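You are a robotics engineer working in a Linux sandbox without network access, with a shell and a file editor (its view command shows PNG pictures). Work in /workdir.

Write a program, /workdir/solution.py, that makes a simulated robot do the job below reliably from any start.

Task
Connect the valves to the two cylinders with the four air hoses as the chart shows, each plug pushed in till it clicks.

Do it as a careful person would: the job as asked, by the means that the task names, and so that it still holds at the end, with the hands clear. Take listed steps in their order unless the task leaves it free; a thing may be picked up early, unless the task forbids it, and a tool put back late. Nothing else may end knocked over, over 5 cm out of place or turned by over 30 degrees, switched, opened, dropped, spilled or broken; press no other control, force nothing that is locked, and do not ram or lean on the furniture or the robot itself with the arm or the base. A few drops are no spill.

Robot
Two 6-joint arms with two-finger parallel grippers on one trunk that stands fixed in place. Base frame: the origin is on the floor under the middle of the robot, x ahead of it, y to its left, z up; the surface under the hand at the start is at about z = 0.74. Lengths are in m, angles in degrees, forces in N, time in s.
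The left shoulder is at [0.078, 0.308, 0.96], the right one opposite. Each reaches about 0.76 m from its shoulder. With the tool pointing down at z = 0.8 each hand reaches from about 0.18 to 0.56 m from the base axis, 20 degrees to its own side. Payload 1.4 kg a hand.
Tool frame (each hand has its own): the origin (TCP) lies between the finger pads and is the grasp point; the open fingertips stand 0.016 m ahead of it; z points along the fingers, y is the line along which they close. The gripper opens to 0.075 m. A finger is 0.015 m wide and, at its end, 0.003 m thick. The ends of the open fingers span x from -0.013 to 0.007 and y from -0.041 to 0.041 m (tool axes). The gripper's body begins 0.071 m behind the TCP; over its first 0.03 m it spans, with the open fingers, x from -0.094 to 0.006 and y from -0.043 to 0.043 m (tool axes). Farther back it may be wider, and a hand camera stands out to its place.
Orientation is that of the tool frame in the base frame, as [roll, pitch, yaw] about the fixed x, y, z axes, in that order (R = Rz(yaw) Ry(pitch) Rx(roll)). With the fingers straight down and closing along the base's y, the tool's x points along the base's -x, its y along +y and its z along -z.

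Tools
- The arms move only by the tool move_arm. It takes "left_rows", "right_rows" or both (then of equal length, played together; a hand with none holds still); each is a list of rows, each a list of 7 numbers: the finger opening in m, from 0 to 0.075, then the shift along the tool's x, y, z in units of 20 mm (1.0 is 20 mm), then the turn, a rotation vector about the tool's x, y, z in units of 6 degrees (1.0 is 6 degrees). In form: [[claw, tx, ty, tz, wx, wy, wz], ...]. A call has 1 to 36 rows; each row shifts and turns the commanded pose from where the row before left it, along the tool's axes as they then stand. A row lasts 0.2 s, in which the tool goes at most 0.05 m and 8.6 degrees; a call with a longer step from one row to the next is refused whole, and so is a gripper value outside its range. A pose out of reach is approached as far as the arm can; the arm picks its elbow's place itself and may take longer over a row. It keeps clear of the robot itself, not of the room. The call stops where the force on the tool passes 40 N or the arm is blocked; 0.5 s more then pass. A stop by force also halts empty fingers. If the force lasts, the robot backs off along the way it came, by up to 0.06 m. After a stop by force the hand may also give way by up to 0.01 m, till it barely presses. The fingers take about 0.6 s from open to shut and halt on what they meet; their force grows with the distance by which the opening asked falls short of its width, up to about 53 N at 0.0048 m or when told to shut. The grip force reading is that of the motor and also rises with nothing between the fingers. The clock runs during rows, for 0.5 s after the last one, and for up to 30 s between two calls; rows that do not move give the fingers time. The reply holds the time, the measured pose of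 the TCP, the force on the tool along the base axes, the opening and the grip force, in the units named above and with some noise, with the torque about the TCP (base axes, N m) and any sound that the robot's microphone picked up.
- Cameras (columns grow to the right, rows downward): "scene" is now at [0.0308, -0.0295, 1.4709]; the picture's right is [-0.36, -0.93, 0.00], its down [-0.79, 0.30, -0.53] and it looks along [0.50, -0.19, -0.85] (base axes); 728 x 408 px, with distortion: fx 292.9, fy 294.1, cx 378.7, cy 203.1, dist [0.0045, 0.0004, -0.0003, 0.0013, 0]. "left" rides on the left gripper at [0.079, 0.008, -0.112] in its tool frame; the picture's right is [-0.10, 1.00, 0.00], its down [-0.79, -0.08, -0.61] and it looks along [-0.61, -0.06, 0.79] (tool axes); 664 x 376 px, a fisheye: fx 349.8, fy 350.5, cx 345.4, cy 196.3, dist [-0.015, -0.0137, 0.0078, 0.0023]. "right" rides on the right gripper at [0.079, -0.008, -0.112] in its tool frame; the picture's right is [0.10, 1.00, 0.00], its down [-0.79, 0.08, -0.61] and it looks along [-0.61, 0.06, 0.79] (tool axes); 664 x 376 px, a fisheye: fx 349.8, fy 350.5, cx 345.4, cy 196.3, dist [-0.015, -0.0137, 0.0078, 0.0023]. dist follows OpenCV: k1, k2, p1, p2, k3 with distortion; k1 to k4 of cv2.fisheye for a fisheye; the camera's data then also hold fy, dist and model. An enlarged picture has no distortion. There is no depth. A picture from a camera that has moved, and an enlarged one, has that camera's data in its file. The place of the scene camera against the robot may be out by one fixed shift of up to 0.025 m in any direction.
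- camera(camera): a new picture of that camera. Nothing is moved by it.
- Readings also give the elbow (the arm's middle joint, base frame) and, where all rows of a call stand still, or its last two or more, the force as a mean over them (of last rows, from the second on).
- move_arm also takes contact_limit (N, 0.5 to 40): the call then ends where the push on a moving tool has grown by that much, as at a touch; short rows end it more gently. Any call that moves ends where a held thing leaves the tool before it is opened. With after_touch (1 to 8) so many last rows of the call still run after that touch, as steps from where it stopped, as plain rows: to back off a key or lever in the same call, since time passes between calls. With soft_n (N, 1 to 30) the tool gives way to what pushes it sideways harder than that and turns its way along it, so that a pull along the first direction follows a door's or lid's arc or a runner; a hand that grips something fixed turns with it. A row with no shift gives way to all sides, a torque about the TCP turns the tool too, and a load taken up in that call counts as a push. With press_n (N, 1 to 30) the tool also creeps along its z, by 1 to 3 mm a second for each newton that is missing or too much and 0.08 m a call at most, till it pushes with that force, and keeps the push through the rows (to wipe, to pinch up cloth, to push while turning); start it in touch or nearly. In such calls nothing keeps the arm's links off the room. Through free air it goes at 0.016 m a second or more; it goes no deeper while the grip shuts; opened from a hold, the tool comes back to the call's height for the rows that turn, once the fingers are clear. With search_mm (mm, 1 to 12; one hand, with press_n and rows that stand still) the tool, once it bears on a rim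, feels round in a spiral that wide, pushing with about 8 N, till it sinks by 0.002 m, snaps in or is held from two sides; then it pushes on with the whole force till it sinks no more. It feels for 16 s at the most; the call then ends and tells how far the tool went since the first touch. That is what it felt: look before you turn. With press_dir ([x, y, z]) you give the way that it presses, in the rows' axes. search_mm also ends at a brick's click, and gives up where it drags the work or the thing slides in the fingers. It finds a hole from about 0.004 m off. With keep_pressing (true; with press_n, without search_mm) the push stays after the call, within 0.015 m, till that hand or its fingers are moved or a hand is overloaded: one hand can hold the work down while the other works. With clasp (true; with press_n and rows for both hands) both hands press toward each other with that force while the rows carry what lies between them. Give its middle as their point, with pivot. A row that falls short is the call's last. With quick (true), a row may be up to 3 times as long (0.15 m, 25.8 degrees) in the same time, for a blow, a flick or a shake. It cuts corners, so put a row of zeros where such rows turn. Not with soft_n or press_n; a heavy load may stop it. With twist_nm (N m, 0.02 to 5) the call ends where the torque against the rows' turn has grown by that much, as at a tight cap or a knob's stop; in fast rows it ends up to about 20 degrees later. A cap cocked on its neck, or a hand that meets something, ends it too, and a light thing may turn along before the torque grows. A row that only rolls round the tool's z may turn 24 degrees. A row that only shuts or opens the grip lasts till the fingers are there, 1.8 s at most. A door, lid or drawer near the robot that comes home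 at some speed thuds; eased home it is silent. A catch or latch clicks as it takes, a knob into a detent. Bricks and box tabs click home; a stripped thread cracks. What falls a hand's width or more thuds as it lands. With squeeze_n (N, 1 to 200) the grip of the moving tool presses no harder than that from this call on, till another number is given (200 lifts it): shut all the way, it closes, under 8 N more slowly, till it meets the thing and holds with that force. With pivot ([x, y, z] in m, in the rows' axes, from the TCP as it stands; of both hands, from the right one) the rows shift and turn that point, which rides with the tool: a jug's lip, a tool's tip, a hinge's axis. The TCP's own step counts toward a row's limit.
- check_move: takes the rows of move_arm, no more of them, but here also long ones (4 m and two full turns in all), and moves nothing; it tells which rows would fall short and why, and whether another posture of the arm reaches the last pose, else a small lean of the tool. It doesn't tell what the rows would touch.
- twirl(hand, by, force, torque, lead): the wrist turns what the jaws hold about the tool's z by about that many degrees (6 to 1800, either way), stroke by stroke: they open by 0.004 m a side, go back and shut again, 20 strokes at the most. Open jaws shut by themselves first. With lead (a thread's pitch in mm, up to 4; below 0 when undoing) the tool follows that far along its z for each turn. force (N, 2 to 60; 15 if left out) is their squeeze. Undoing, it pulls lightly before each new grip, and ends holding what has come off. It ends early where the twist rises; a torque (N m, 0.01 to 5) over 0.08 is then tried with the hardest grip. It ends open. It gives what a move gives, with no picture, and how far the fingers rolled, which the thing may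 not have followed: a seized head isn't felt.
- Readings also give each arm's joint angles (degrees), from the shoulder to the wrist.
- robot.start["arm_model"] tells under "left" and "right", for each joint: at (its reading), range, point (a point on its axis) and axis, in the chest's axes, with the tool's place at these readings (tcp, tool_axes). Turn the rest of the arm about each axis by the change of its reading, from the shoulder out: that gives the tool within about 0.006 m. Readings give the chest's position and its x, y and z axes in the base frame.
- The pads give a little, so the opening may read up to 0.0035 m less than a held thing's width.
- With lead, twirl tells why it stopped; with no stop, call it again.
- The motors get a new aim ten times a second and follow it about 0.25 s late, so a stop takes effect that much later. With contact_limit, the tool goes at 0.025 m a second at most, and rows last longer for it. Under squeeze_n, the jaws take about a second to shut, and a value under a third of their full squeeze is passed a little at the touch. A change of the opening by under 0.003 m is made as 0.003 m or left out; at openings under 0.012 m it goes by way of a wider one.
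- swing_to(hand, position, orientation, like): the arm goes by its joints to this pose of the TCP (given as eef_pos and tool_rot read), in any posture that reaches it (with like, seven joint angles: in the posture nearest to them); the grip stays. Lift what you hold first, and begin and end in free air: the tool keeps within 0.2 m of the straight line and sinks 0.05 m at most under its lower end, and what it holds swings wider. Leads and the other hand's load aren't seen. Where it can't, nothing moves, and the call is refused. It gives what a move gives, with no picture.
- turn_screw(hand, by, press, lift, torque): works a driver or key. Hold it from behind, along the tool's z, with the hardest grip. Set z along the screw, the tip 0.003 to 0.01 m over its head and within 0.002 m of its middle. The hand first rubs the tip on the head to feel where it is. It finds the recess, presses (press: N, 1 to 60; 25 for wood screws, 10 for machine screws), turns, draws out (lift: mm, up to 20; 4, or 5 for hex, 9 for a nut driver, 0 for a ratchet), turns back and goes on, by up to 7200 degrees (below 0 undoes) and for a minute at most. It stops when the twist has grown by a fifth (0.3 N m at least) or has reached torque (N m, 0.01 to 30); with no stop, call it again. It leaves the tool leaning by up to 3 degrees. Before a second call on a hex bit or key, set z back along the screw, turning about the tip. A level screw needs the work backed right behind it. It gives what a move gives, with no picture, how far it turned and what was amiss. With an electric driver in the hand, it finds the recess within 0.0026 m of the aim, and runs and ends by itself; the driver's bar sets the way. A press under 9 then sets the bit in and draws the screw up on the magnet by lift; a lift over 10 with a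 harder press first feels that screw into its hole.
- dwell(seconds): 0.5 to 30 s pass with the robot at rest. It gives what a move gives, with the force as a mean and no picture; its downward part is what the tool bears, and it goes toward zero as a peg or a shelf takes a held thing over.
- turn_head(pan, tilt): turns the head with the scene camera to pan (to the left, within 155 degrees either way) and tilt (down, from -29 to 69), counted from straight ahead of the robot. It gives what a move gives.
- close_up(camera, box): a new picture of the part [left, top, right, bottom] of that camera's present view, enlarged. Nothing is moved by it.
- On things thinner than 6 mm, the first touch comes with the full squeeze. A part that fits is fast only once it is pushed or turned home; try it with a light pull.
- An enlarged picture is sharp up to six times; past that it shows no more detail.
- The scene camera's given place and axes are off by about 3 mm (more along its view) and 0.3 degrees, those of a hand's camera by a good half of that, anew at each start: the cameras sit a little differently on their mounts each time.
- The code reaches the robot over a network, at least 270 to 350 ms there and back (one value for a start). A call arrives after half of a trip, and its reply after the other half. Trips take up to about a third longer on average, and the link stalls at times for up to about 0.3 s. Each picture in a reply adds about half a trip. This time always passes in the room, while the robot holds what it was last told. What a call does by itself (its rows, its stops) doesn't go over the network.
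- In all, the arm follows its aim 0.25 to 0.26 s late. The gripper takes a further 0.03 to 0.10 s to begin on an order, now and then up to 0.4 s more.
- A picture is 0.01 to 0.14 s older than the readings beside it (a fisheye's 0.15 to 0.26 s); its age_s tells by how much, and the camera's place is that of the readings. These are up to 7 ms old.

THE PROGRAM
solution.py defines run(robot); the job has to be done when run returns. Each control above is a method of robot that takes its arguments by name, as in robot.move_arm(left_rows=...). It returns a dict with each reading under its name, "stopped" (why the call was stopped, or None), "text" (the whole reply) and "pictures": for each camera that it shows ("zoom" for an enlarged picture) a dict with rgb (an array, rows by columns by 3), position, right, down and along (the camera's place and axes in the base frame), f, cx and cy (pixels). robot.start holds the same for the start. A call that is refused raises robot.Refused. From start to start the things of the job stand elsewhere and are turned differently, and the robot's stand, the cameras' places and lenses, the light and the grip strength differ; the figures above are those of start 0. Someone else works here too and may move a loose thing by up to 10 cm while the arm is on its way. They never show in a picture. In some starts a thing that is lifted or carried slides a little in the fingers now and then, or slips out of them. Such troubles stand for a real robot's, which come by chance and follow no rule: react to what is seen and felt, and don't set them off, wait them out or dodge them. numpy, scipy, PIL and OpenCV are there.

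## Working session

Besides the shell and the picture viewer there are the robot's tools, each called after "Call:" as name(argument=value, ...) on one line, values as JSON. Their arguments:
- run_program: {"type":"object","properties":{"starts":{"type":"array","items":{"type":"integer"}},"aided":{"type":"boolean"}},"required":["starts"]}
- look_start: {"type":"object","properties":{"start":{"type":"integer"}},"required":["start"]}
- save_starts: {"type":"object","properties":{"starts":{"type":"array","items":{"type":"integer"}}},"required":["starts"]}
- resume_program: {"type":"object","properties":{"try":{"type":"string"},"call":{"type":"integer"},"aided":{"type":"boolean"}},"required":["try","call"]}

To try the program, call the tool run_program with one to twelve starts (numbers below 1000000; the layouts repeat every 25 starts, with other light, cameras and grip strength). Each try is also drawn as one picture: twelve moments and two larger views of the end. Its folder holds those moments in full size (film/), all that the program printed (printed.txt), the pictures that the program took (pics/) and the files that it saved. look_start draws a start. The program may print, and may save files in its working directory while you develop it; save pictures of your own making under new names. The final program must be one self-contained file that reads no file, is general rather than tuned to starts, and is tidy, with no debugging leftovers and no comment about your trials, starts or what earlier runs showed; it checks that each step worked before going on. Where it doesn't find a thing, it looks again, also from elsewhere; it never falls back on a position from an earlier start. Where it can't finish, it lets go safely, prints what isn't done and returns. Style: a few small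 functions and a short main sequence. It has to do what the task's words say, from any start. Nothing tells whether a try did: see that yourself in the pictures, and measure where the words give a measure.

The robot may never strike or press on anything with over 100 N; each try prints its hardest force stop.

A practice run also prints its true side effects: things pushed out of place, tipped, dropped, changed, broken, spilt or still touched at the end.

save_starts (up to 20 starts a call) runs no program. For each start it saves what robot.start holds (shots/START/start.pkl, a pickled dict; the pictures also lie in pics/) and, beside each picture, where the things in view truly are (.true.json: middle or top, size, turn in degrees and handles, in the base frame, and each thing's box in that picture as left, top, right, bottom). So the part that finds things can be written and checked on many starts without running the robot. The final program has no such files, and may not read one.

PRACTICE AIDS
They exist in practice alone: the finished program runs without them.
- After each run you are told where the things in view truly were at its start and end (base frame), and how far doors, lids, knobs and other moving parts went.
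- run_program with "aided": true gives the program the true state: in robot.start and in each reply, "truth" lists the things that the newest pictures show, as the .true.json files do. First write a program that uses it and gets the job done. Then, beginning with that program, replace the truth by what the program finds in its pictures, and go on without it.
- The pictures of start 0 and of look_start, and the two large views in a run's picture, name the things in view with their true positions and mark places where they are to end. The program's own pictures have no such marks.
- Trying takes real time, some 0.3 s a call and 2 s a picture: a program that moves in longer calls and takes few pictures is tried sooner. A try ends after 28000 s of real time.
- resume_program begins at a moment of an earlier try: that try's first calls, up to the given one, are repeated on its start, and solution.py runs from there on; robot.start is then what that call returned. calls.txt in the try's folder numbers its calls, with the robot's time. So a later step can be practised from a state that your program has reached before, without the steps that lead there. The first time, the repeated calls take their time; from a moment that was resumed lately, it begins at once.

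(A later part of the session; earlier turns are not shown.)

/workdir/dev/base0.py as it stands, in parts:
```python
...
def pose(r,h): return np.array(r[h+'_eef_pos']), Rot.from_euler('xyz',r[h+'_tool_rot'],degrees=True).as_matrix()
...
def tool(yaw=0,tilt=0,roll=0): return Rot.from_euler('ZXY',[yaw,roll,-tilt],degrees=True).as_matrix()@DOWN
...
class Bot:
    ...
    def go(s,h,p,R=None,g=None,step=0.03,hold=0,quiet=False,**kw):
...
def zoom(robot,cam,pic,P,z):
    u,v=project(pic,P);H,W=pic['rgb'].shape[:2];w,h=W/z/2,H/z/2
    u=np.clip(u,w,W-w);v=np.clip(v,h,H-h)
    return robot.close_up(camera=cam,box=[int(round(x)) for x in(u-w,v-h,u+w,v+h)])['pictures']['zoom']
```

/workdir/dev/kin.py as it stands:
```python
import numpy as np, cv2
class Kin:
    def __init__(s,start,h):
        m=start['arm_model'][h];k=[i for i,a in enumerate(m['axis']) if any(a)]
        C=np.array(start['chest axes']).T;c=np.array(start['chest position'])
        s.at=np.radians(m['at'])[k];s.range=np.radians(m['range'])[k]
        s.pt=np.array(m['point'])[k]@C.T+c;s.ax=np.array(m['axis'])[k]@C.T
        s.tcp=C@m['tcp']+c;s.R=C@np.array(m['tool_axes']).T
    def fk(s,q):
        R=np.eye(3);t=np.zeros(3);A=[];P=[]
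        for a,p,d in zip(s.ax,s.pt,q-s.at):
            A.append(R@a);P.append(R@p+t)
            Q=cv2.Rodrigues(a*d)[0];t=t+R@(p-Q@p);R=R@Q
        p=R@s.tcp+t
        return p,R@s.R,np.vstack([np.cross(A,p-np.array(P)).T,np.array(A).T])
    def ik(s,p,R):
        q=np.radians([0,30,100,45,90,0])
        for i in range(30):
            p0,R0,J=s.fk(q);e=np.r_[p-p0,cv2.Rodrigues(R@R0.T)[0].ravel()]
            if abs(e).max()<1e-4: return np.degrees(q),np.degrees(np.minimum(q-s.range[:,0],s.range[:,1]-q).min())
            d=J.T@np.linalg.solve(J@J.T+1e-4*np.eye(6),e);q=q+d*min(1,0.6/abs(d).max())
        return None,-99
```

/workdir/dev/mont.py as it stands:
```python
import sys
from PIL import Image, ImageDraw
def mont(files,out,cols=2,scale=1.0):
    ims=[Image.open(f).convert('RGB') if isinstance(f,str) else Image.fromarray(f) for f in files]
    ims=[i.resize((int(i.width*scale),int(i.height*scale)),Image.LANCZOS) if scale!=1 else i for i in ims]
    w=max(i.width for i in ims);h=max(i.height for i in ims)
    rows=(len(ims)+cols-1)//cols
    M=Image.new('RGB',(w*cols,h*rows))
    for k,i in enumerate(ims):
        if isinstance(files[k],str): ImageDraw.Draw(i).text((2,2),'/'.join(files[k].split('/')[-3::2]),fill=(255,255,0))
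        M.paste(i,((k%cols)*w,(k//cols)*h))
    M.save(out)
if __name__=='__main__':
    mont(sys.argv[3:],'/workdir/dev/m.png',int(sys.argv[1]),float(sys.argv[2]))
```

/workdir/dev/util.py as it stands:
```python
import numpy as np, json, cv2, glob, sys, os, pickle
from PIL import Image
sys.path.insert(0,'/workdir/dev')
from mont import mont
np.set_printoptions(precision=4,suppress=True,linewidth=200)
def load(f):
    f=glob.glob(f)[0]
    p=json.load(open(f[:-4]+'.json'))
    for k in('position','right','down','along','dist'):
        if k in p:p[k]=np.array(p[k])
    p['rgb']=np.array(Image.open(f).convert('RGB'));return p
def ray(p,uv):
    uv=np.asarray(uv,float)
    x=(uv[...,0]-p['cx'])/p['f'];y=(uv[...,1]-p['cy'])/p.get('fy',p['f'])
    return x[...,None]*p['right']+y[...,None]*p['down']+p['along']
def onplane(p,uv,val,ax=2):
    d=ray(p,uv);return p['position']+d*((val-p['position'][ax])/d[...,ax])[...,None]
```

Call:
resume_program(try="005_start0", call=30, aided=true)

```text
start 0: the program ran to its end; ended at 79 s after 23 calls; force stops 0; side effects: blue hose is still touched; picture: runs/010_start0/film.png
truly, at the start (base frame, m): blue air hose middle [0.582, 0.168, 0.747]; blue hose plug middle [0.408, 0.113, 0.749], turned 134.0 degrees; blue hose plug middle [0.756, 0.138, 0.749], turned -126.0 degrees; black air hose middle [0.569, -0.488, 0.744]; black hose plug middle [0.387, -0.47, 0.749], turned 61.0 degrees; yellow air hose middle [0.53, 0.297, 0.744]; yellow hose plug middle [0.379, 0.195, 0.749], turned 147.0 degrees; yellow hose plug middle [0.713, 0.298, 0.749], turned -113.0 degrees; red air hose middle [0.481, -0.556, 0.744]; red hose plug middle [0.319, -0.473, 0.749], turned 39.0 degrees; red hose plug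 middle [0.662, -0.537, 0.749], turned -60.0 degrees; hose chart middle [0.7, -0.125, 0.873], turned -96.0 degrees
truly, at the end (base frame, m): blue air hose middle [0.369, 0.115, 0.752]; blue hose plug middle [0.211, 0.161, 0.693], turned 118.0 degrees; blue hose plug middle [0.564, 0.095, 0.753], turned -97.0 degrees; black air hose middle [0.569, -0.488, 0.744]; black hose plug middle [0.387, -0.47, 0.749], turned 61.0 degrees; black hose plug middle [0.73, -0.402, 0.749], turned -39.0 degrees; yellow air hose middle [0.53, 0.298, 0.744]; yellow hose plug middle [0.377, 0.198, 0.749], turned 145.0 degrees; yellow hose plug middle [0.713, 0.298, 0.749], turned -113.0 degrees; red air hose middle [0.481, -0.556, 0.744]; red hose plug middle [0.319, -0.473, 0.749], turned 39.0 degrees; red hose plug middle [0.662, -0.537, 0.749], turned -60.0 degrees; hose chart middle [0.7, -0.125, 0.873], turned -96.0 degrees
60.4 left cmd [0.43  0.16  0.758] err mm [ 0.3 -3.1  3.9] rot [ 0.  -0.7 -0. ] F [-0.7, 0.5, 0.0] gap 0.0042 None [21.6, 41.4, 0.0, 99.4, 28.7, 88.8, -8.3]
62.8 left cmd [0.42  0.125 0.77 ] err mm [-2.2  0.5 -1. ] rot [ 0.2 -0.  -0.1] F [0.6, 0.4, -1.1] gap 0.0042 None [25.2, 41.1, 0.0, 97.8, 32.1, 94.4, 24.7]
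[0.4104, 0.1254, 0.7713] [1.0, 1.2, -1.1] 0.0042 None
[0.4002, 0.1242, 0.7714] [0.7, 0.2, -0.2] 0.0042 None
[0.3969, 0.1214, 0.7726] [1.2, -0.1, -0.8] 0.0042 None
[0.3939, 0.1192, 0.7738] [0.1, -0.6, 0.0] 0.0042 None
[0.3916, 0.1166, 0.7757] [3.7, 0.2, -0.1] 0.0042 None
[0.3902, 0.1136, 0.7763] [5.1, -0.6, -1.3] 0.0042 None
[0.3811, 0.1141, 0.7761] [3.5, 0.1, 0.0] 0.0042 None
[0.3801, 0.1122, 0.776] [7.2, -0.5, 0.3] 0.0042 None
[0.3786, 0.1099, 0.7751] [6.6, -0.6, -0.8] 0.0042 None
[0.3772, 0.1076, 0.7747] [8.5, 0.8, -0.6] 0.0042 None
[0.3761, 0.1061, 0.774] [10.3, -2.4, -0.4] 0.0042 None
[(array([0.211, 0.161, 0.693]), 118.0, 33, [0.665, 0.72])]
```

```bash
cd /workdir; python3 -c "
import sys,re;sys.path.insert(0,'dev')
from util import *
from kin import *
from base0 import *
st=pickle.load(open('shots/0/start.pkl','rb'))
k=Kin(st,'left')
for l in open('runs/006_start0/printed.txt'):
  m=re.match(r'\S+ left cmd \[(.*?)\].* F (\[.*?\]).*None (\[.*\])',l)
  if m:
    c=np.array(m[1].split(),float);F=np.array(eval(m[2]));q=np.delete(eval(m[3]),2)
    if c[1]<0.38: continue
    qc=k.ik(c,tool())[0];J=k.fk(np.radians(q))[2]
    tau=J[:3].T@F;print((q-qc).round(1),tau.round(2),(tau/np.radians(q-qc)).round(0))
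"
cat dev/base0.py dev/kin.py > solution.py; cat >> solution.py <<'E'
def plugs(robot,col):
    r=robot.camera(camera='scene')
    L=[(np.array(t['centre']),t['yaw'],t['tilt'],t['foot_top_z']) for t in r['truth'] if t['name']==col+' hose plug'];print(L)
    return sorted(L,key=lambda a:a[0][0]),r['pictures']['scene']
def run(robot):
    b=Bot(robot);b.g['left']=0
    print('arm_model' in robot.start)
    import pickle
    k=Kin(robot.start if 'arm_model' in robot.start else pickle.load(open('/workdir/shots/0/start.pkl','rb')),'left')
    b.cmd['left']=(np.array([0.42,0.125,0.77]),tool(0,10))
    b.go('left',[0.405,0.125,0.765],tool(0,10))
    b.go('right',[0.35,-0.1,0.9],tool(20,20))
    for F in range(2,38,3):
        q=np.radians(k.ik(np.array([0.395,0.125,0.765]),tool(0,10))[0]);J=k.fk(q)[2]
        p,R,_=k.fk(q+J[:3].T@[-F,0,0]/np.array([80,80,80,10,10,10]))
        r=b.go('left',p,R,step=0.01,quiet=True,hold=2);print(F,r['left_eef_pos'],r['left_tool_rot'],r['left_mean force'],r['left_finger_gap'],r['stopped'])
        if r['stopped']: break
    L,sp=plugs(robot,'blue')
    robot.camera(camera='left')
    zoom(robot,'scene',sp,[0.52,0.12,0.76],6)
E
sed -n '36,41p' runs/010_start0/calls.txt
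```

```text
[ 1.2 -0.4 -0.8 -2.2 -4.3  0.5] [ 1.43 -0.12 -0.39 -0.25 -0.99  0.23] [69. 16. 27.  6. 13. 29.]
[ 1.4 -0.3 -0.9 -2.6 -5.7  0.6] [ 1.53 -0.18 -0.54 -0.33 -1.04  0.24] [62. 32. 33.  7. 10. 23.]
[ 1.9 -0.6 -0.6 -3.2 -7.   0.6] [ 2.01  0.03 -0.84 -0.7  -1.33  0.28] [61. -3. 86. 13. 11. 28.]
[ 2.1 -0.6 -0.5 -3.4 -8.5  0.7] [ 2.7   0.07 -0.29 -0.27 -1.76  0.4 ] [73. -6. 33.  5. 12. 33.]
[  2.5  -0.4  -0.6  -3.4 -10.1   0.8] [ 2.83 -0.22 -0.51 -0.28 -1.82  0.41] [65. 29. 52.  5. 10. 30.]
[  2.9  -0.2  -0.7  -3.2 -11.4   1.1] [ 3.07 -0.07 -0.2  -0.12 -1.94  0.44] [60. 17. 16.  2. 10. 23.]
[  3.3  -0.3  -0.5  -2.8 -13.    1.2] [ 4.02 -0.06 -0.35 -0.25 -2.51  0.55] [70. 13. 39.  5. 11. 27.]
36 58.1 s move_arm
37 60.4 s move_arm
38 60.7 s camera
39 62.8 s move_arm
40 64.0 s move_arm
41 65.3 s move_arm
```

Call:
resume_program(try="010_start0", call=39, aided=true)

```text
start 0: the program ran to its end; ended at 81 s after 11 calls; force stops 0; side effects: blue hose is still touched; picture: runs/011_start0/film.png
truly, at the start (base frame, m): blue air hose middle [0.582, 0.168, 0.747]; blue hose plug middle [0.408, 0.113, 0.749], turned 134.0 degrees; blue hose plug middle [0.756, 0.138, 0.749], turned -126.0 degrees; black air hose middle [0.569, -0.488, 0.744]; black hose plug middle [0.387, -0.47, 0.749], turned 61.0 degrees; yellow air hose middle [0.53, 0.297, 0.744]; yellow hose plug middle [0.379, 0.195, 0.749], turned 147.0 degrees; yellow hose plug middle [0.713, 0.298, 0.749], turned -113.0 degrees; red air hose middle [0.481, -0.556, 0.744]; red hose plug middle [0.319, -0.473, 0.749], turned 39.0 degrees; red hose plug middle [0.662, -0.537, 0.749], turned -60.0 degrees; hose chart middle [0.7, -0.125, 0.873], turned -96.0 degrees
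truly, at the end (base frame, m): blue air hose middle [0.38, 0.118, 0.748]; blue hose plug middle [0.211, 0.141, 0.697], turned 137.0 degrees; blue hose plug middle [0.573, 0.09, 0.752], turned -89.0 degrees; black air hose middle [0.569, -0.488, 0.744]; black hose plug middle [0.387, -0.47, 0.749], turned 61.0 degrees; black hose plug middle [0.73, -0.402, 0.749], turned -39.0 degrees; yellow air hose middle [0.53, 0.298, 0.744]; yellow hose plug middle [0.377, 0.198, 0.749], turned 145.0 degrees; yellow hose plug middle [0.713, 0.298, 0.749], turned -113.0 degrees; red air hose middle [0.481, -0.556, 0.744]; red hose plug middle [0.319, -0.473, 0.749], turned 39.0 degrees; red hose plug middle [0.662, -0.537, 0.749], turned -60.0 degrees; hose chart middle [0.7, -0.125, 0.873], turned -96.0 degrees
True
63.8 left cmd [0.405 0.125 0.765] err mm [-0.6  0.7  2.6] rot [ 0.1 -0.1 -0.1] F [3.7, -0.4, -0.1] gap 0.0042 None [25.9, 39.0, 0.0, 102.0, 29.8, 94.4, 25.4]
68.1 right cmd [ 0.35 -0.1   0.9 ] err mm [-1.1  2.2 -3. ] rot [0. 0. 0.] F [0.0, -0.7, -0.4] gap 0.075 None [35.7, 11.8, 0.0, 110.5, 38.4, 95.3, 14.8]
2 [0.3952, 0.1239, 0.7673] [-179.6, 10.2, -180.0] [2.37, -0.33, -0.01] 0.0042 None
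5 [0.3915, 0.1222, 0.7668] [-179.3, 9.3, 179.8] [4.64, -0.83, -0.37] 0.0042 None
8 [0.3822, 0.1236, 0.7662] [-179.7, 7.4, 179.3] [5.75, -0.79, 0.39] 0.0042 None
11 [0.3798, 0.1216, 0.7663] [-179.5, 7.3, 179.1] [8.24, -1.13, 0.2] 0.0042 None
14 [0.3778, 0.1219, 0.7659] [-179.6, 6.6, 179.1] [10.79, -1.32, 0.48] 0.0042 None
17 [0.3949, 0.1184, 0.7664] [-178.9, 10.4, 179.7] [11.68, -1.19, 0.66] 0.0042 stopped in row 5 (left hand): the arm was blocked; the commanded pose is now the measured one
[(array([0.21 , 0.141, 0.697]), 137.0, 35, [0.669, 0.725])]
```

```bash
cd /workdir; cat dev/base0.py dev/kin.py > solution.py; cat >> solution.py <<'E'
def plugs(robot,col):
    r=robot.camera(camera='scene')
    L=[(np.array(t['centre']),t['yaw'],t['tilt'],t['foot_top_z']) for t in r['truth'] if t['name']==col+' hose plug'];print(L)
    return sorted(L,key=lambda a:a[0][0]),r['pictures']['scene']
def run(robot):
    b=Bot(robot);b.g['left']=0
    b.cmd['left']=(np.array([0.42,0.125,0.77]),tool(0,10))
    b.go('left',[0.42,0.2,0.765],tool(-20,10))
    b.go('left',[0.41,0.15,0.765],tool(0,10))
    for F in [10,20,25,30,30]:
        r=robot.move_arm(left_rows=[[0,0,0,0,0,0,0]]*20,press_n=F,press_dir=[0.985,0,-0.17])
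        print(F,r['t'],r['left_eef_pos'],r['left_tool_rot'],r['left_wrist_force'],r.get('left_mean force'),r['left_finger_gap'],r['stopped'])
        print([l for l in r['text'].split('\n') if not l.startswith(('left_','right_','chest','head','t:'))])
        if r['stopped']: break
    L,sp=plugs(robot,'blue')
    zoom(robot,'scene',sp,[0.52,0.12,0.76],6)
E
```

```text
(no output)
```

Call:
resume_program(try="010_start0", call=39, aided=true)

```text
start 0: the program ran to its end; ended at 80 s after 9 calls; force stops 0; side effects: blue hose is still touched; picture: runs/012_start0/film.png
truly, at the start (base frame, m): blue air hose middle [0.582, 0.168, 0.747]; blue hose plug middle [0.408, 0.113, 0.749], turned 134.0 degrees; blue hose plug middle [0.756, 0.138, 0.749], turned -126.0 degrees; black air hose middle [0.569, -0.488, 0.744]; black hose plug middle [0.387, -0.47, 0.749], turned 61.0 degrees; yellow air hose middle [0.53, 0.297, 0.744]; yellow hose plug middle [0.379, 0.195, 0.749], turned 147.0 degrees; yellow hose plug middle [0.713, 0.298, 0.749], turned -113.0 degrees; red air hose middle [0.481, -0.556, 0.744]; red hose plug middle [0.319, -0.473, 0.749], turned 39.0 degrees; red hose plug middle [0.662, -0.537, 0.749], turned -60.0 degrees; hose chart middle [0.7, -0.125, 0.873], turned -96.0 degrees
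truly, at the end (base frame, m): blue air hose middle [0.372, 0.131, 0.76]; blue hose plug middle [0.22, 0.171, 0.689], turned 139.0 degrees; blue hose plug middle [0.564, 0.116, 0.753], turned -104.0 degrees; black air hose middle [0.569, -0.488, 0.744]; black hose plug middle [0.387, -0.47, 0.749], turned 61.0 degrees; black hose plug middle [0.73, -0.402, 0.749], turned -39.0 degrees; yellow air hose middle [0.53, 0.307, 0.744]; yellow hose plug middle [0.374, 0.214, 0.749], turned 146.0 degrees; yellow hose plug middle [0.713, 0.298, 0.749], turned -114.0 degrees; red air hose middle [0.481, -0.556, 0.744]; red hose plug middle [0.319, -0.473, 0.749], turned 39.0 degrees; red hose plug middle [0.662, -0.537, 0.749], turned -60.0 degrees; hose chart middle [0.7, -0.125, 0.873], turned -96.0 degrees
64.4 left cmd [0.42  0.2   0.765] err mm [ 0.3 -2.4  1.6] rot [-0.4  0.   0. ] F [0.7, -0.9, -0.5] gap 0.0042 None [15.8, 37.3, 0.0, 105.6, 27.1, 88.9, -4.1]
66.1 left cmd [0.41  0.15  0.765] err mm [-0.7  0.7  2.6] rot [-0.5 -0.2 -0.1] F [-0.3, -0.2, 0.0] gap 0.0042 None [22.2, 37.9, 0.0, 104.2, 28.3, 93.4, 21.8]
10 70.9 [0.3808, 0.1391, 0.7743] [-177.1, 17.4, -178.8] [5.4, -1.3, -0.8] [4.6, -1.02, -1.04] 0.0039 None
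["left joints allow a turn about the tool's z of: [150.0, -90.0]"]
20 75.6 [0.3721, 0.125, 0.7931] [-172.6, 30.5, -173.3] [17.8, 0.5, -4.4] [13.03, -0.72, -3.56] 0.0042 None
["left hand out of reach, approached as far as the arm can: row 19 (row 19: the arm would meet the robot's body; short by 0.0 m and 0.0 degrees)", "left joints allow a turn about the tool's z of: [160.0, -80.0]"]
25 76.6 [0.3716, 0.1252, 0.793] [-172.7, 30.7, -173.1] [17.9, 0.6, -4.8] None 0.0042 None
["left hand out of reach, approached as far as the arm can: row 1 (row 1: the arm would meet the robot's body; short by 0.0 m and 0.0 degrees)", "left joints allow a turn about the tool's z of: [160.0, -80.0]"]
30 77.7 [0.3716, 0.1252, 0.793] [-172.7, 30.7, -173.1] [16.1, -1.1, -5.5] None 0.0042 None
["left hand out of reach, approached as far as the arm can: row 1 (row 1: the arm would meet the robot's body; short by 0.0 m and 0.0 degrees)", "left joints allow a turn about the tool's z of: [160.0, -80.0]"]
30 78.7 [0.3716, 0.1252, 0.793] [-172.7, 30.7, -173.1] [17.0, -0.7, -4.3] None 0.0042 None
["left hand out of reach, approached as far as the arm can: row 1 (row 1: the arm would meet the robot's body; short by 0.0 m and 0.0 degrees)", "left joints allow a turn about the tool's z of: [160.0, -80.0]"]
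[(array([0.22 , 0.171, 0.689]), 139.0, 24, [0.661, 0.718])]
```

```bash
cd /workdir; tail -8 runs/012_start0/calls.txt; cat dev/base0.py dev/kin.py > solution.py; cat >> solution.py <<'E'
def run(robot):
    b=Bot(robot);b.g['left']=0
    b.cmd['left']=(np.array([0.42,0.125,0.77]),tool(0,10))
    b.go('left',[0.42,0.2,0.765],tool(-20,10),quiet=True)
    b.go('left',[0.43,0.23,0.765],tool(-30,10))
    b.go('left',[0.40,0.17,0.755],tool(0,5))
    b.go('left',[0.35,0.15,0.765],tool(0,0))
    r=robot.camera(camera='scene');print([t for t in r['truth'] if 'blue' in t['name']])
    b.go('left',[0.395,0.15,0.765],tool(0,10))
    b.go('left',[0.395,0.15,0.765],g=0.04,hold=2)
    b.go('left',[0.395,0.2,0.87],quiet=True)
    b.go('left',[0.57,0.23,0.85],tool(-95,15),g=0.075)
    b.go('left',[0.575,0.21,0.79],tool(-85,35),g=0.075)
    r=robot.camera(camera='left');print([t for t in r['truth'] if 'blue' in t['name']])
    zoom(robot,'left',r['pictures']['left'],[0.555,0.13,0.755],5)
E
```

```text
41 66.1 s move_arm
42 70.9 s move_arm
43 75.6 s move_arm
44 76.6 s move_arm
45 77.7 s move_arm
46 78.7 s move_arm
47 79.1 s camera
48 79.6 s close_up
```

Call:
resume_program(try="010_start0", call=39, aided=true)

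```text
start 0: the program ran to its end; ended at 81 s after 12 calls; force stops 0; side effects: none; picture: runs/013_start0/film.png
truly, at the start (base frame, m): blue air hose middle [0.582, 0.168, 0.747]; blue hose plug middle [0.408, 0.113, 0.749], turned 134.0 degrees; blue hose plug middle [0.756, 0.138, 0.749], turned -126.0 degrees; black air hose middle [0.569, -0.488, 0.744]; black hose plug middle [0.387, -0.47, 0.749], turned 61.0 degrees; yellow air hose middle [0.53, 0.297, 0.744]; yellow hose plug middle [0.379, 0.195, 0.749], turned 147.0 degrees; yellow hose plug middle [0.713, 0.298, 0.749], turned -113.0 degrees; red air hose middle [0.481, -0.556, 0.744]; red hose plug middle [0.319, -0.473, 0.749], turned 39.0 degrees; red hose plug middle [0.662, -0.537, 0.749], turned -60.0 degrees; hose chart middle [0.7, -0.125, 0.873], turned -96.0 degrees
truly, at the end (base frame, m): blue air hose middle [0.379, 0.153, 0.75]; blue hose plug middle [0.208, 0.178, 0.698], turned 142.0 degrees; blue hose plug middle [0.564, 0.107, 0.754], turned -114.0 degrees; black air hose middle [0.569, -0.488, 0.744]; black hose plug middle [0.387, -0.47, 0.749], turned 61.0 degrees; black hose plug middle [0.73, -0.402, 0.749], turned -39.0 degrees; yellow air hose middle [0.535, 0.326, 0.744]; yellow hose plug middle [0.38, 0.239, 0.749], turned 147.0 degrees; yellow hose plug middle [0.714, 0.298, 0.749], turned -122.0 degrees; red air hose middle [0.481, -0.556, 0.744]; red hose plug middle [0.319, -0.473, 0.749], turned 39.0 degrees; red hose plug middle [0.662, -0.537, 0.749], turned -60.0 degrees; hose chart middle [0.7, -0.125, 0.873], turned -96.0 degrees
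65.7 left cmd [0.43  0.23  0.765] err mm [ 3.  -7.3  3.9] rot [-1.3 -0.9 -0.4] F [-0.2, -2.0, 0.3] gap 0.0042 None [11.9, 37.3, 0.0, 104.8, 27.3, 85.8, -18.0]
67.7 left cmd [0.4   0.17  0.755] err mm [ 4.7 -0.2  4.1] rot [-0.5 -1.  -0. ] F [-1.9, 0.4, 0.4] gap 0.0042 None [19.2, 40.1, 0.0, 102.9, 31.3, 91.5, 19.0]
69.0 left cmd [0.35  0.15  0.765] err mm [33.  -9.7  5.7] rot [-2.2 -7.   0.2] F [6.4, -1.2, -1.2] gap 0.0042 None [23.9, 35.8, 0.0, 107.4, 29.6, 90.8, 24.0]
[{'name': 'blue air hose', 'centre': [0.372, 0.145, 0.75], 'corners': [[0.539, 0.117, 0.757], [0.539, 0.117, 0.757], [0.222, 0.187, 0.715], [0.222, 0.187, 0.715]], 'top_z': 0.757}, {'name': 'blue hose plug', 'centre': [0.208, 0.185, 0.696], 'size': [0.02, 0.017, 0.05], 'yaw': 117.0, 'tilt': 38, 'foot_top_z': [0.669, 0.724]}]
70.7 left cmd [0.395 0.15  0.765] err mm [-2.1 -0.1  2.3] rot [-0.2  0.1 -0.2] F [2.0, -1.3, -0.2] gap 0.0042 None [23.3, 35.7, 0.0, 108.3, 26.8, 93.7, 22.8]
72.4 left cmd [0.395 0.15  0.765] err mm [-2.  -0.1  2. ] rot [-0.1  0.  -0.2] F [-0.3, 0.3, -1.3] gap 0.0403 None [23.3, 35.7, 0.0, 108.3, 26.7, 93.8, 22.8]
78.1 left cmd [0.57 0.23 0.85] err mm [ 0.  -2.7  5.3] rot [-0.4 -0.6  0.1] F [-3.2, 0.0, -0.5] gap 0.075 None [7.9, 66.1, 0.0, 29.8, 82.6, 74.7, -86.9]
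79.8 left cmd [0.575 0.21  0.79 ] err mm [0.8 0.7 8. ] rot [ 0.2 -0.9 -0.1] F [-0.4, 0.9, -0.3] gap 0.075 None [3.4, 62.2, 0.0, 53.0, 58.2, 55.7, -79.9]
[{'name': 'blue air hose', 'centre': [0.379, 0.153, 0.75], 'corners': [[0.542, 0.114, 0.757], [0.542, 0.114, 0.757], [0.222, 0.18, 0.718], [0.222, 0.18, 0.718]], 'top_z': 0.76}, {'name': 'blue hose plug', 'centre': [0.208, 0.178, 0.698], 'size': [0.02, 0.017, 0.05], 'yaw': 142.0, 'tilt': 36, 'foot_top_z': [0.67, 0.726]}, {'name': 'blue hose plug', 'centre': [0.564, 0.107, 0.754], 'size': [0.02, 0.017, 0.05], 'yaw': -114.0, 'tilt': 84, 'foot_top_z': [0.738, 0.77]}]
```

```bash
cd /workdir; python3 dev/mont.py 2 1 $(ls runs/013_start0/pics/*.png | tail -2)
```

```text
(no output)
```

View /workdir/dev/m.png

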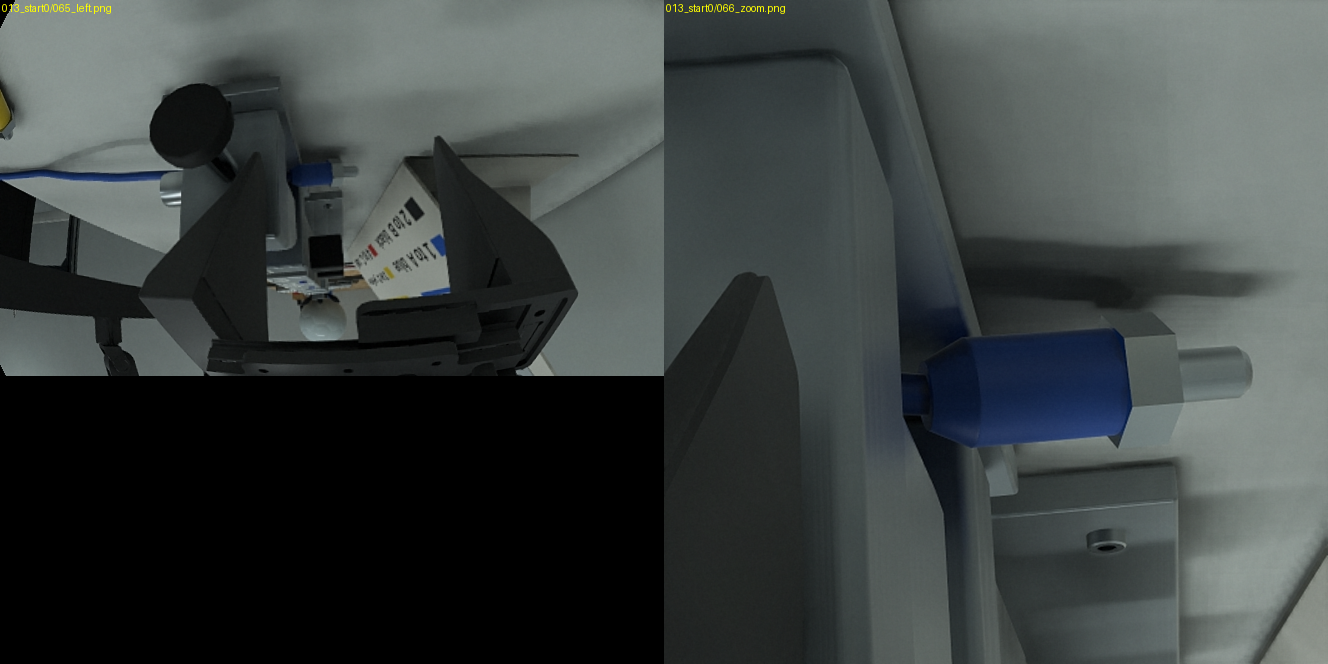

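```bash
cd /workdir
cat dev/base0.py dev/kin.py > dev/base1.py; cat >> dev/base1.py <<'E'
def plugs(robot,col):
    r=robot.camera(camera='scene')
    L=[(np.array(t['centre']),(t['yaw']+270)%360-180,t['tilt']) for t in r['truth'] if t['name']==col+' hose plug'];print(col,L)
    return L,r['pictures']['scene']
def park(b,h):
    b.go(h,b.cmd[h][0]*[1,1,0]+[0,0,0.9],quiet=True)
    b.go(h,[0.33,0.3 if h=='left' else -0.3,0.95],tool(0,10),quiet=True)
    b.go(h,[0.2,0.56 if h=='left' else -0.56,1.0],tool(),quiet=True)
def tipzoom(b,h,z,off=(-0.012,0,0.012)):
    pic=b.robot.start['pictures'][h];p,R=pose(b.robot.start,h)
    return zoom(b.robot,h,pic,p+R@off,z)
def pick(b,h,c,yaw,tyaw,tilt):
    a=np.radians(yaw);g=c-0.007*np.array([np.cos(a),np.sin(a),0]);R=tool(tyaw,tilt)
    p=g-R@[-0.003,0,0.009]
    b.go(h,p+[0,0,0.14],R,0.035,quiet=True)
    b.go(h,p+[0,0,0.04],R,quiet=True)
    tipzoom(b,h,3,(0.01,0,0.035))
    b.go(h,p+[0,0,-0.003],R,step=0.01)
    b.go(h,p+[0,0,-0.003],R,0.0,hold=3)
    tipzoom(b,h,5)
    b.go(h,p+[0,0,0.04],R,quiet=True)
def lay(b,h):
    p=b.cmd[h][0]*[1,1,0]
    b.go(h,p+[0,0,0.759],step=0.01)
    b.go(h,p+[0,0,0.759],g=0.035,hold=2,quiet=True)
E
cp dev/base1.py solution.py; cat >> solution.py <<'E'
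def run(robot):
    b=Bot(robot)
    b.go('left',[0.2,0.56,1.0],tool(),quiet=True)
    b.go('right',[0.2,-0.56,1.0],tool(),quiet=True)
    robot.turn_head(pan=0,tilt=55)
    for h,s,col in [('right',-1,'black'),('left',1,'blue')]:
        L,sp=plugs(robot,col);c,yaw,_=min(L,key=lambda a:a[0][0])
        pick(b,h,c,yaw,yaw+s*180,15)
        b.go(h,[0.30,c[1],0.80],tool(s*70,15),quiet=True)
        b.go(h,[0.30,s*0.06,0.80],tool(s*70,15))
        lay(b,h);park(b,h)
        L,sp=plugs(robot,col);zoom(robot,'scene',sp,[0.45,0,0.74],1.8)
    c,yaw,_=min(L,key=lambda a:a[0][0])
    pick(b,h,c,yaw,yaw,25)
    b.go(h,[0.33,-0.03,0.80],tool(-90,25),quiet=True)
    b.go(h,[0.40,0.03,0.79],tool(0,25),quiet=True)
    b.go(h,[0.43,0.032,0.79],tool(0,25))
    plugs(robot,col);zoom(robot,'scene',sp,[0.47,0.03,0.78],6)
    robot.camera(camera='left');tipzoom(b,h,5,(-0.025,0,0.016))
    b.go('right',[0.36,-0.25,0.9],tool(80,30),0.075,quiet=True)
    b.go('right',[0.37,-0.16,0.81],tool(90,45),quiet=True)
    pic=robot.camera(camera='right')['pictures']['right'];zoom(robot,'right',pic,[0.40,0.03,0.83],2.5);zoom(robot,'right',pic,[0.45,0.03,0.78],6)
E
```

```text
(no output)
```

Call:
run_program(starts=[21], aided=true)

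```text
start 21: the program ran to its end; ended at 88 s after 56 calls; force stops 0; side effects: blue hose a is still touched; picture: runs/014_start21/film.png
truly, at the start (base frame, m): blue air hose middle [0.555, 0.345, 0.744]; blue hose plug middle [0.395, 0.258, 0.749], turned 142.0 degrees; blue hose plug middle [0.737, 0.329, 0.749], turned -118.0 degrees; black air hose middle [0.604, -0.348, 0.744]; black hose plug middle [0.433, -0.286, 0.749], turned 47.0 degrees; black hose plug middle [0.782, -0.306, 0.749], turned -53.0 degrees; yellow air hose middle [0.549, 0.432, 0.744]; yellow hose plug middle [0.382, 0.359, 0.749], turned 137.0 degrees; yellow hose plug middle [0.728, 0.4, 0.749], turned -123.0 degrees; red air hose middle [0.508, -0.408, 0.744]; red hose plug middle [0.358, -0.305, 0.749], turned 32.0 degrees; red hose plug middle [0.69, -0.412, 0.749], turned -68.0 degrees
truly, at the end (base frame, m): blue air hose middle [0.363, 0.134, 0.755]; blue hose plug middle [0.433, 0.023, 0.786], turned -90.0 degrees; blue hose plug middle [0.465, 0.258, 0.749], turned -71.0 degrees; black air hose middle [0.392, -0.225, 0.744]; black hose plug middle [0.302, -0.058, 0.749], turned 14.0 degrees; black hose plug middle [0.535, -0.347, 0.749], turned -112.0 degrees; yellow air hose middle [0.549, 0.432, 0.744]; yellow hose plug middle [0.382, 0.359, 0.749], turned 137.0 degrees; yellow hose plug middle [0.728, 0.4, 0.749], turned -123.0 degrees; red air hose middle [0.508, -0.408, 0.744]; red hose plug middle [0.358, -0.305, 0.749], turned 32.0 degrees; red hose plug middle [0.69, -0.412, 0.749], turned -68.0 degrees; hose chart middle [0.753, -0.029, 0.873], turned -107.0 degrees
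black [(array([ 0.433, -0.286,  0.749]), 137.0, 90), (array([ 0.782, -0.306,  0.749]), 37.0, 90)]
12.6 right cmd [ 0.4343 -0.2872  0.7539] err mm [ 1.6 -0.1  6.6] rot [ 0.3 -0.3  0.2] F [-2.7, 0.4, 4.2] gap 0.0348 None [1.9, 35.6, 0.0, 110.4, 22.9, 100.2, 43.8]
14.4 right cmd [ 0.4343 -0.2872  0.7539] err mm [1.8 0.3 5.8] rot [ 0.4 -0.6  0.2] F [0.1, 0.1, 0.2] gap 0.0144 None [1.9, 35.6, 0.0, 110.7, 22.4, 100.2, 43.8]
20.3 right cmd [ 0.3  -0.06  0.8 ] err mm [ 1.4 -0.7  0.8] rot [-0.1 -0.4  0. ] F [-1.2, -1.6, -0.3] gap 0.0144 None [45.0, 27.7, 0.0, 111.8, 46.7, 103.9, 115.8]
22.2 right cmd [ 0.3   -0.06   0.759] err mm [3.  0.5 3.3] rot [ 0.1 -0.5 -0.1] F [-0.8, -0.3, 0.3] gap 0.0144 None [45.0, 33.3, 0.0, 113.8, 39.0, 103.9, 115.9]
black [(array([ 0.302, -0.058,  0.749]), 104.0, 90), (array([ 0.535, -0.347,  0.749]), -22.0, 90)]
blue [(array([0.395, 0.258, 0.749]), -128.0, 90), (array([0.737, 0.329, 0.749]), -28.0, 90)]
40.4 left cmd [0.3961 0.2594 0.7539] err mm [-0.3  0.   2.1] rot [-0.5 -0.3 -0. ] F [-0.2, 0.0, 0.7] gap 0.035 None [6.8, 30.8, 0.0, 120.2, 20.7, 102.4, 58.0]
42.1 left cmd [0.3961 0.2594 0.7539] err mm [-0.7  0.   1.6] rot [-0.1 -0.  -0. ] F [0.0, 0.7, 0.5] gap 0.0144 None [6.9, 31.0, 0.0, 120.0, 21.0, 102.7, 58.0]
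47.8 left cmd [0.3  0.06 0.8 ] err mm [-0.9  0.6  1.1] rot [ 0.1  0.3 -1.1] F [-0.5, 1.3, -0.3] gap 0.0144 None [45.1, 27.7, 0.0, 111.7, 47.0, 103.6, 114.7]
49.7 left cmd [0.3   0.06  0.759] err mm [ 0.8 -1.4  3.7] rot [ 0.   0.1 -1.2] F [0.7, 0.0, 0.4] gap 0.0144 None [45.1, 33.4, 0.0, 113.4, 39.5, 103.6, 114.7]
blue [(array([0.307, 0.046, 0.749]), -101.0, 90), (array([0.553, 0.316, 0.749]), 16.0, 90)]
68.3 left cmd [0.3096 0.0593 0.7529] err mm [ 1.4 -0.7  1.9] rot [-0.2 -0.2  0.1] F [0.4, -0.6, 0.3] gap 0.0353 None [39.5, 30.0, 0.0, 123.4, 13.7, 68.3, -58.9]
70.2 left cmd [0.3096 0.0593 0.7529] err mm [ 2.  -0.9  3. ] rot [-0.3 -0.1  0.2] F [-0.1, -0.8, 2.8] gap 0.0173 None [39.3, 30.0, 0.0, 123.2, 14.0, 68.0, -59.0]
78.7 left cmd [0.43  0.032 0.79 ] err mm [ 0.6 -0.1  1. ] rot [ 0.  -0.4  0.3] F [-1.0, 0.8, 0.2] gap 0.0171 None [38.3, 40.5, 0.0, 94.7, 24.5, 105.5, 35.8]
blue [(array([0.433, 0.023, 0.786]), 0.0, 93), (array([0.465, 0.258, 0.749]), 20.0, 92)]
```

```bash
cd /workdir; ls runs/014_start21/pics/*zoom.png | xargs -n1 basename | tr '\n' ' '; python3 dev/mont.py 4 0.6 $(ls runs/014_start21/pics/*zoom.png)
```

```text
008_zoom.png 011_zoom.png 024_zoom.png 029_zoom.png 032_zoom.png 045_zoom.png 049_zoom.png 053_zoom.png 060_zoom.png 062_zoom.png 067_zoom.png 068_zoom.png 
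```

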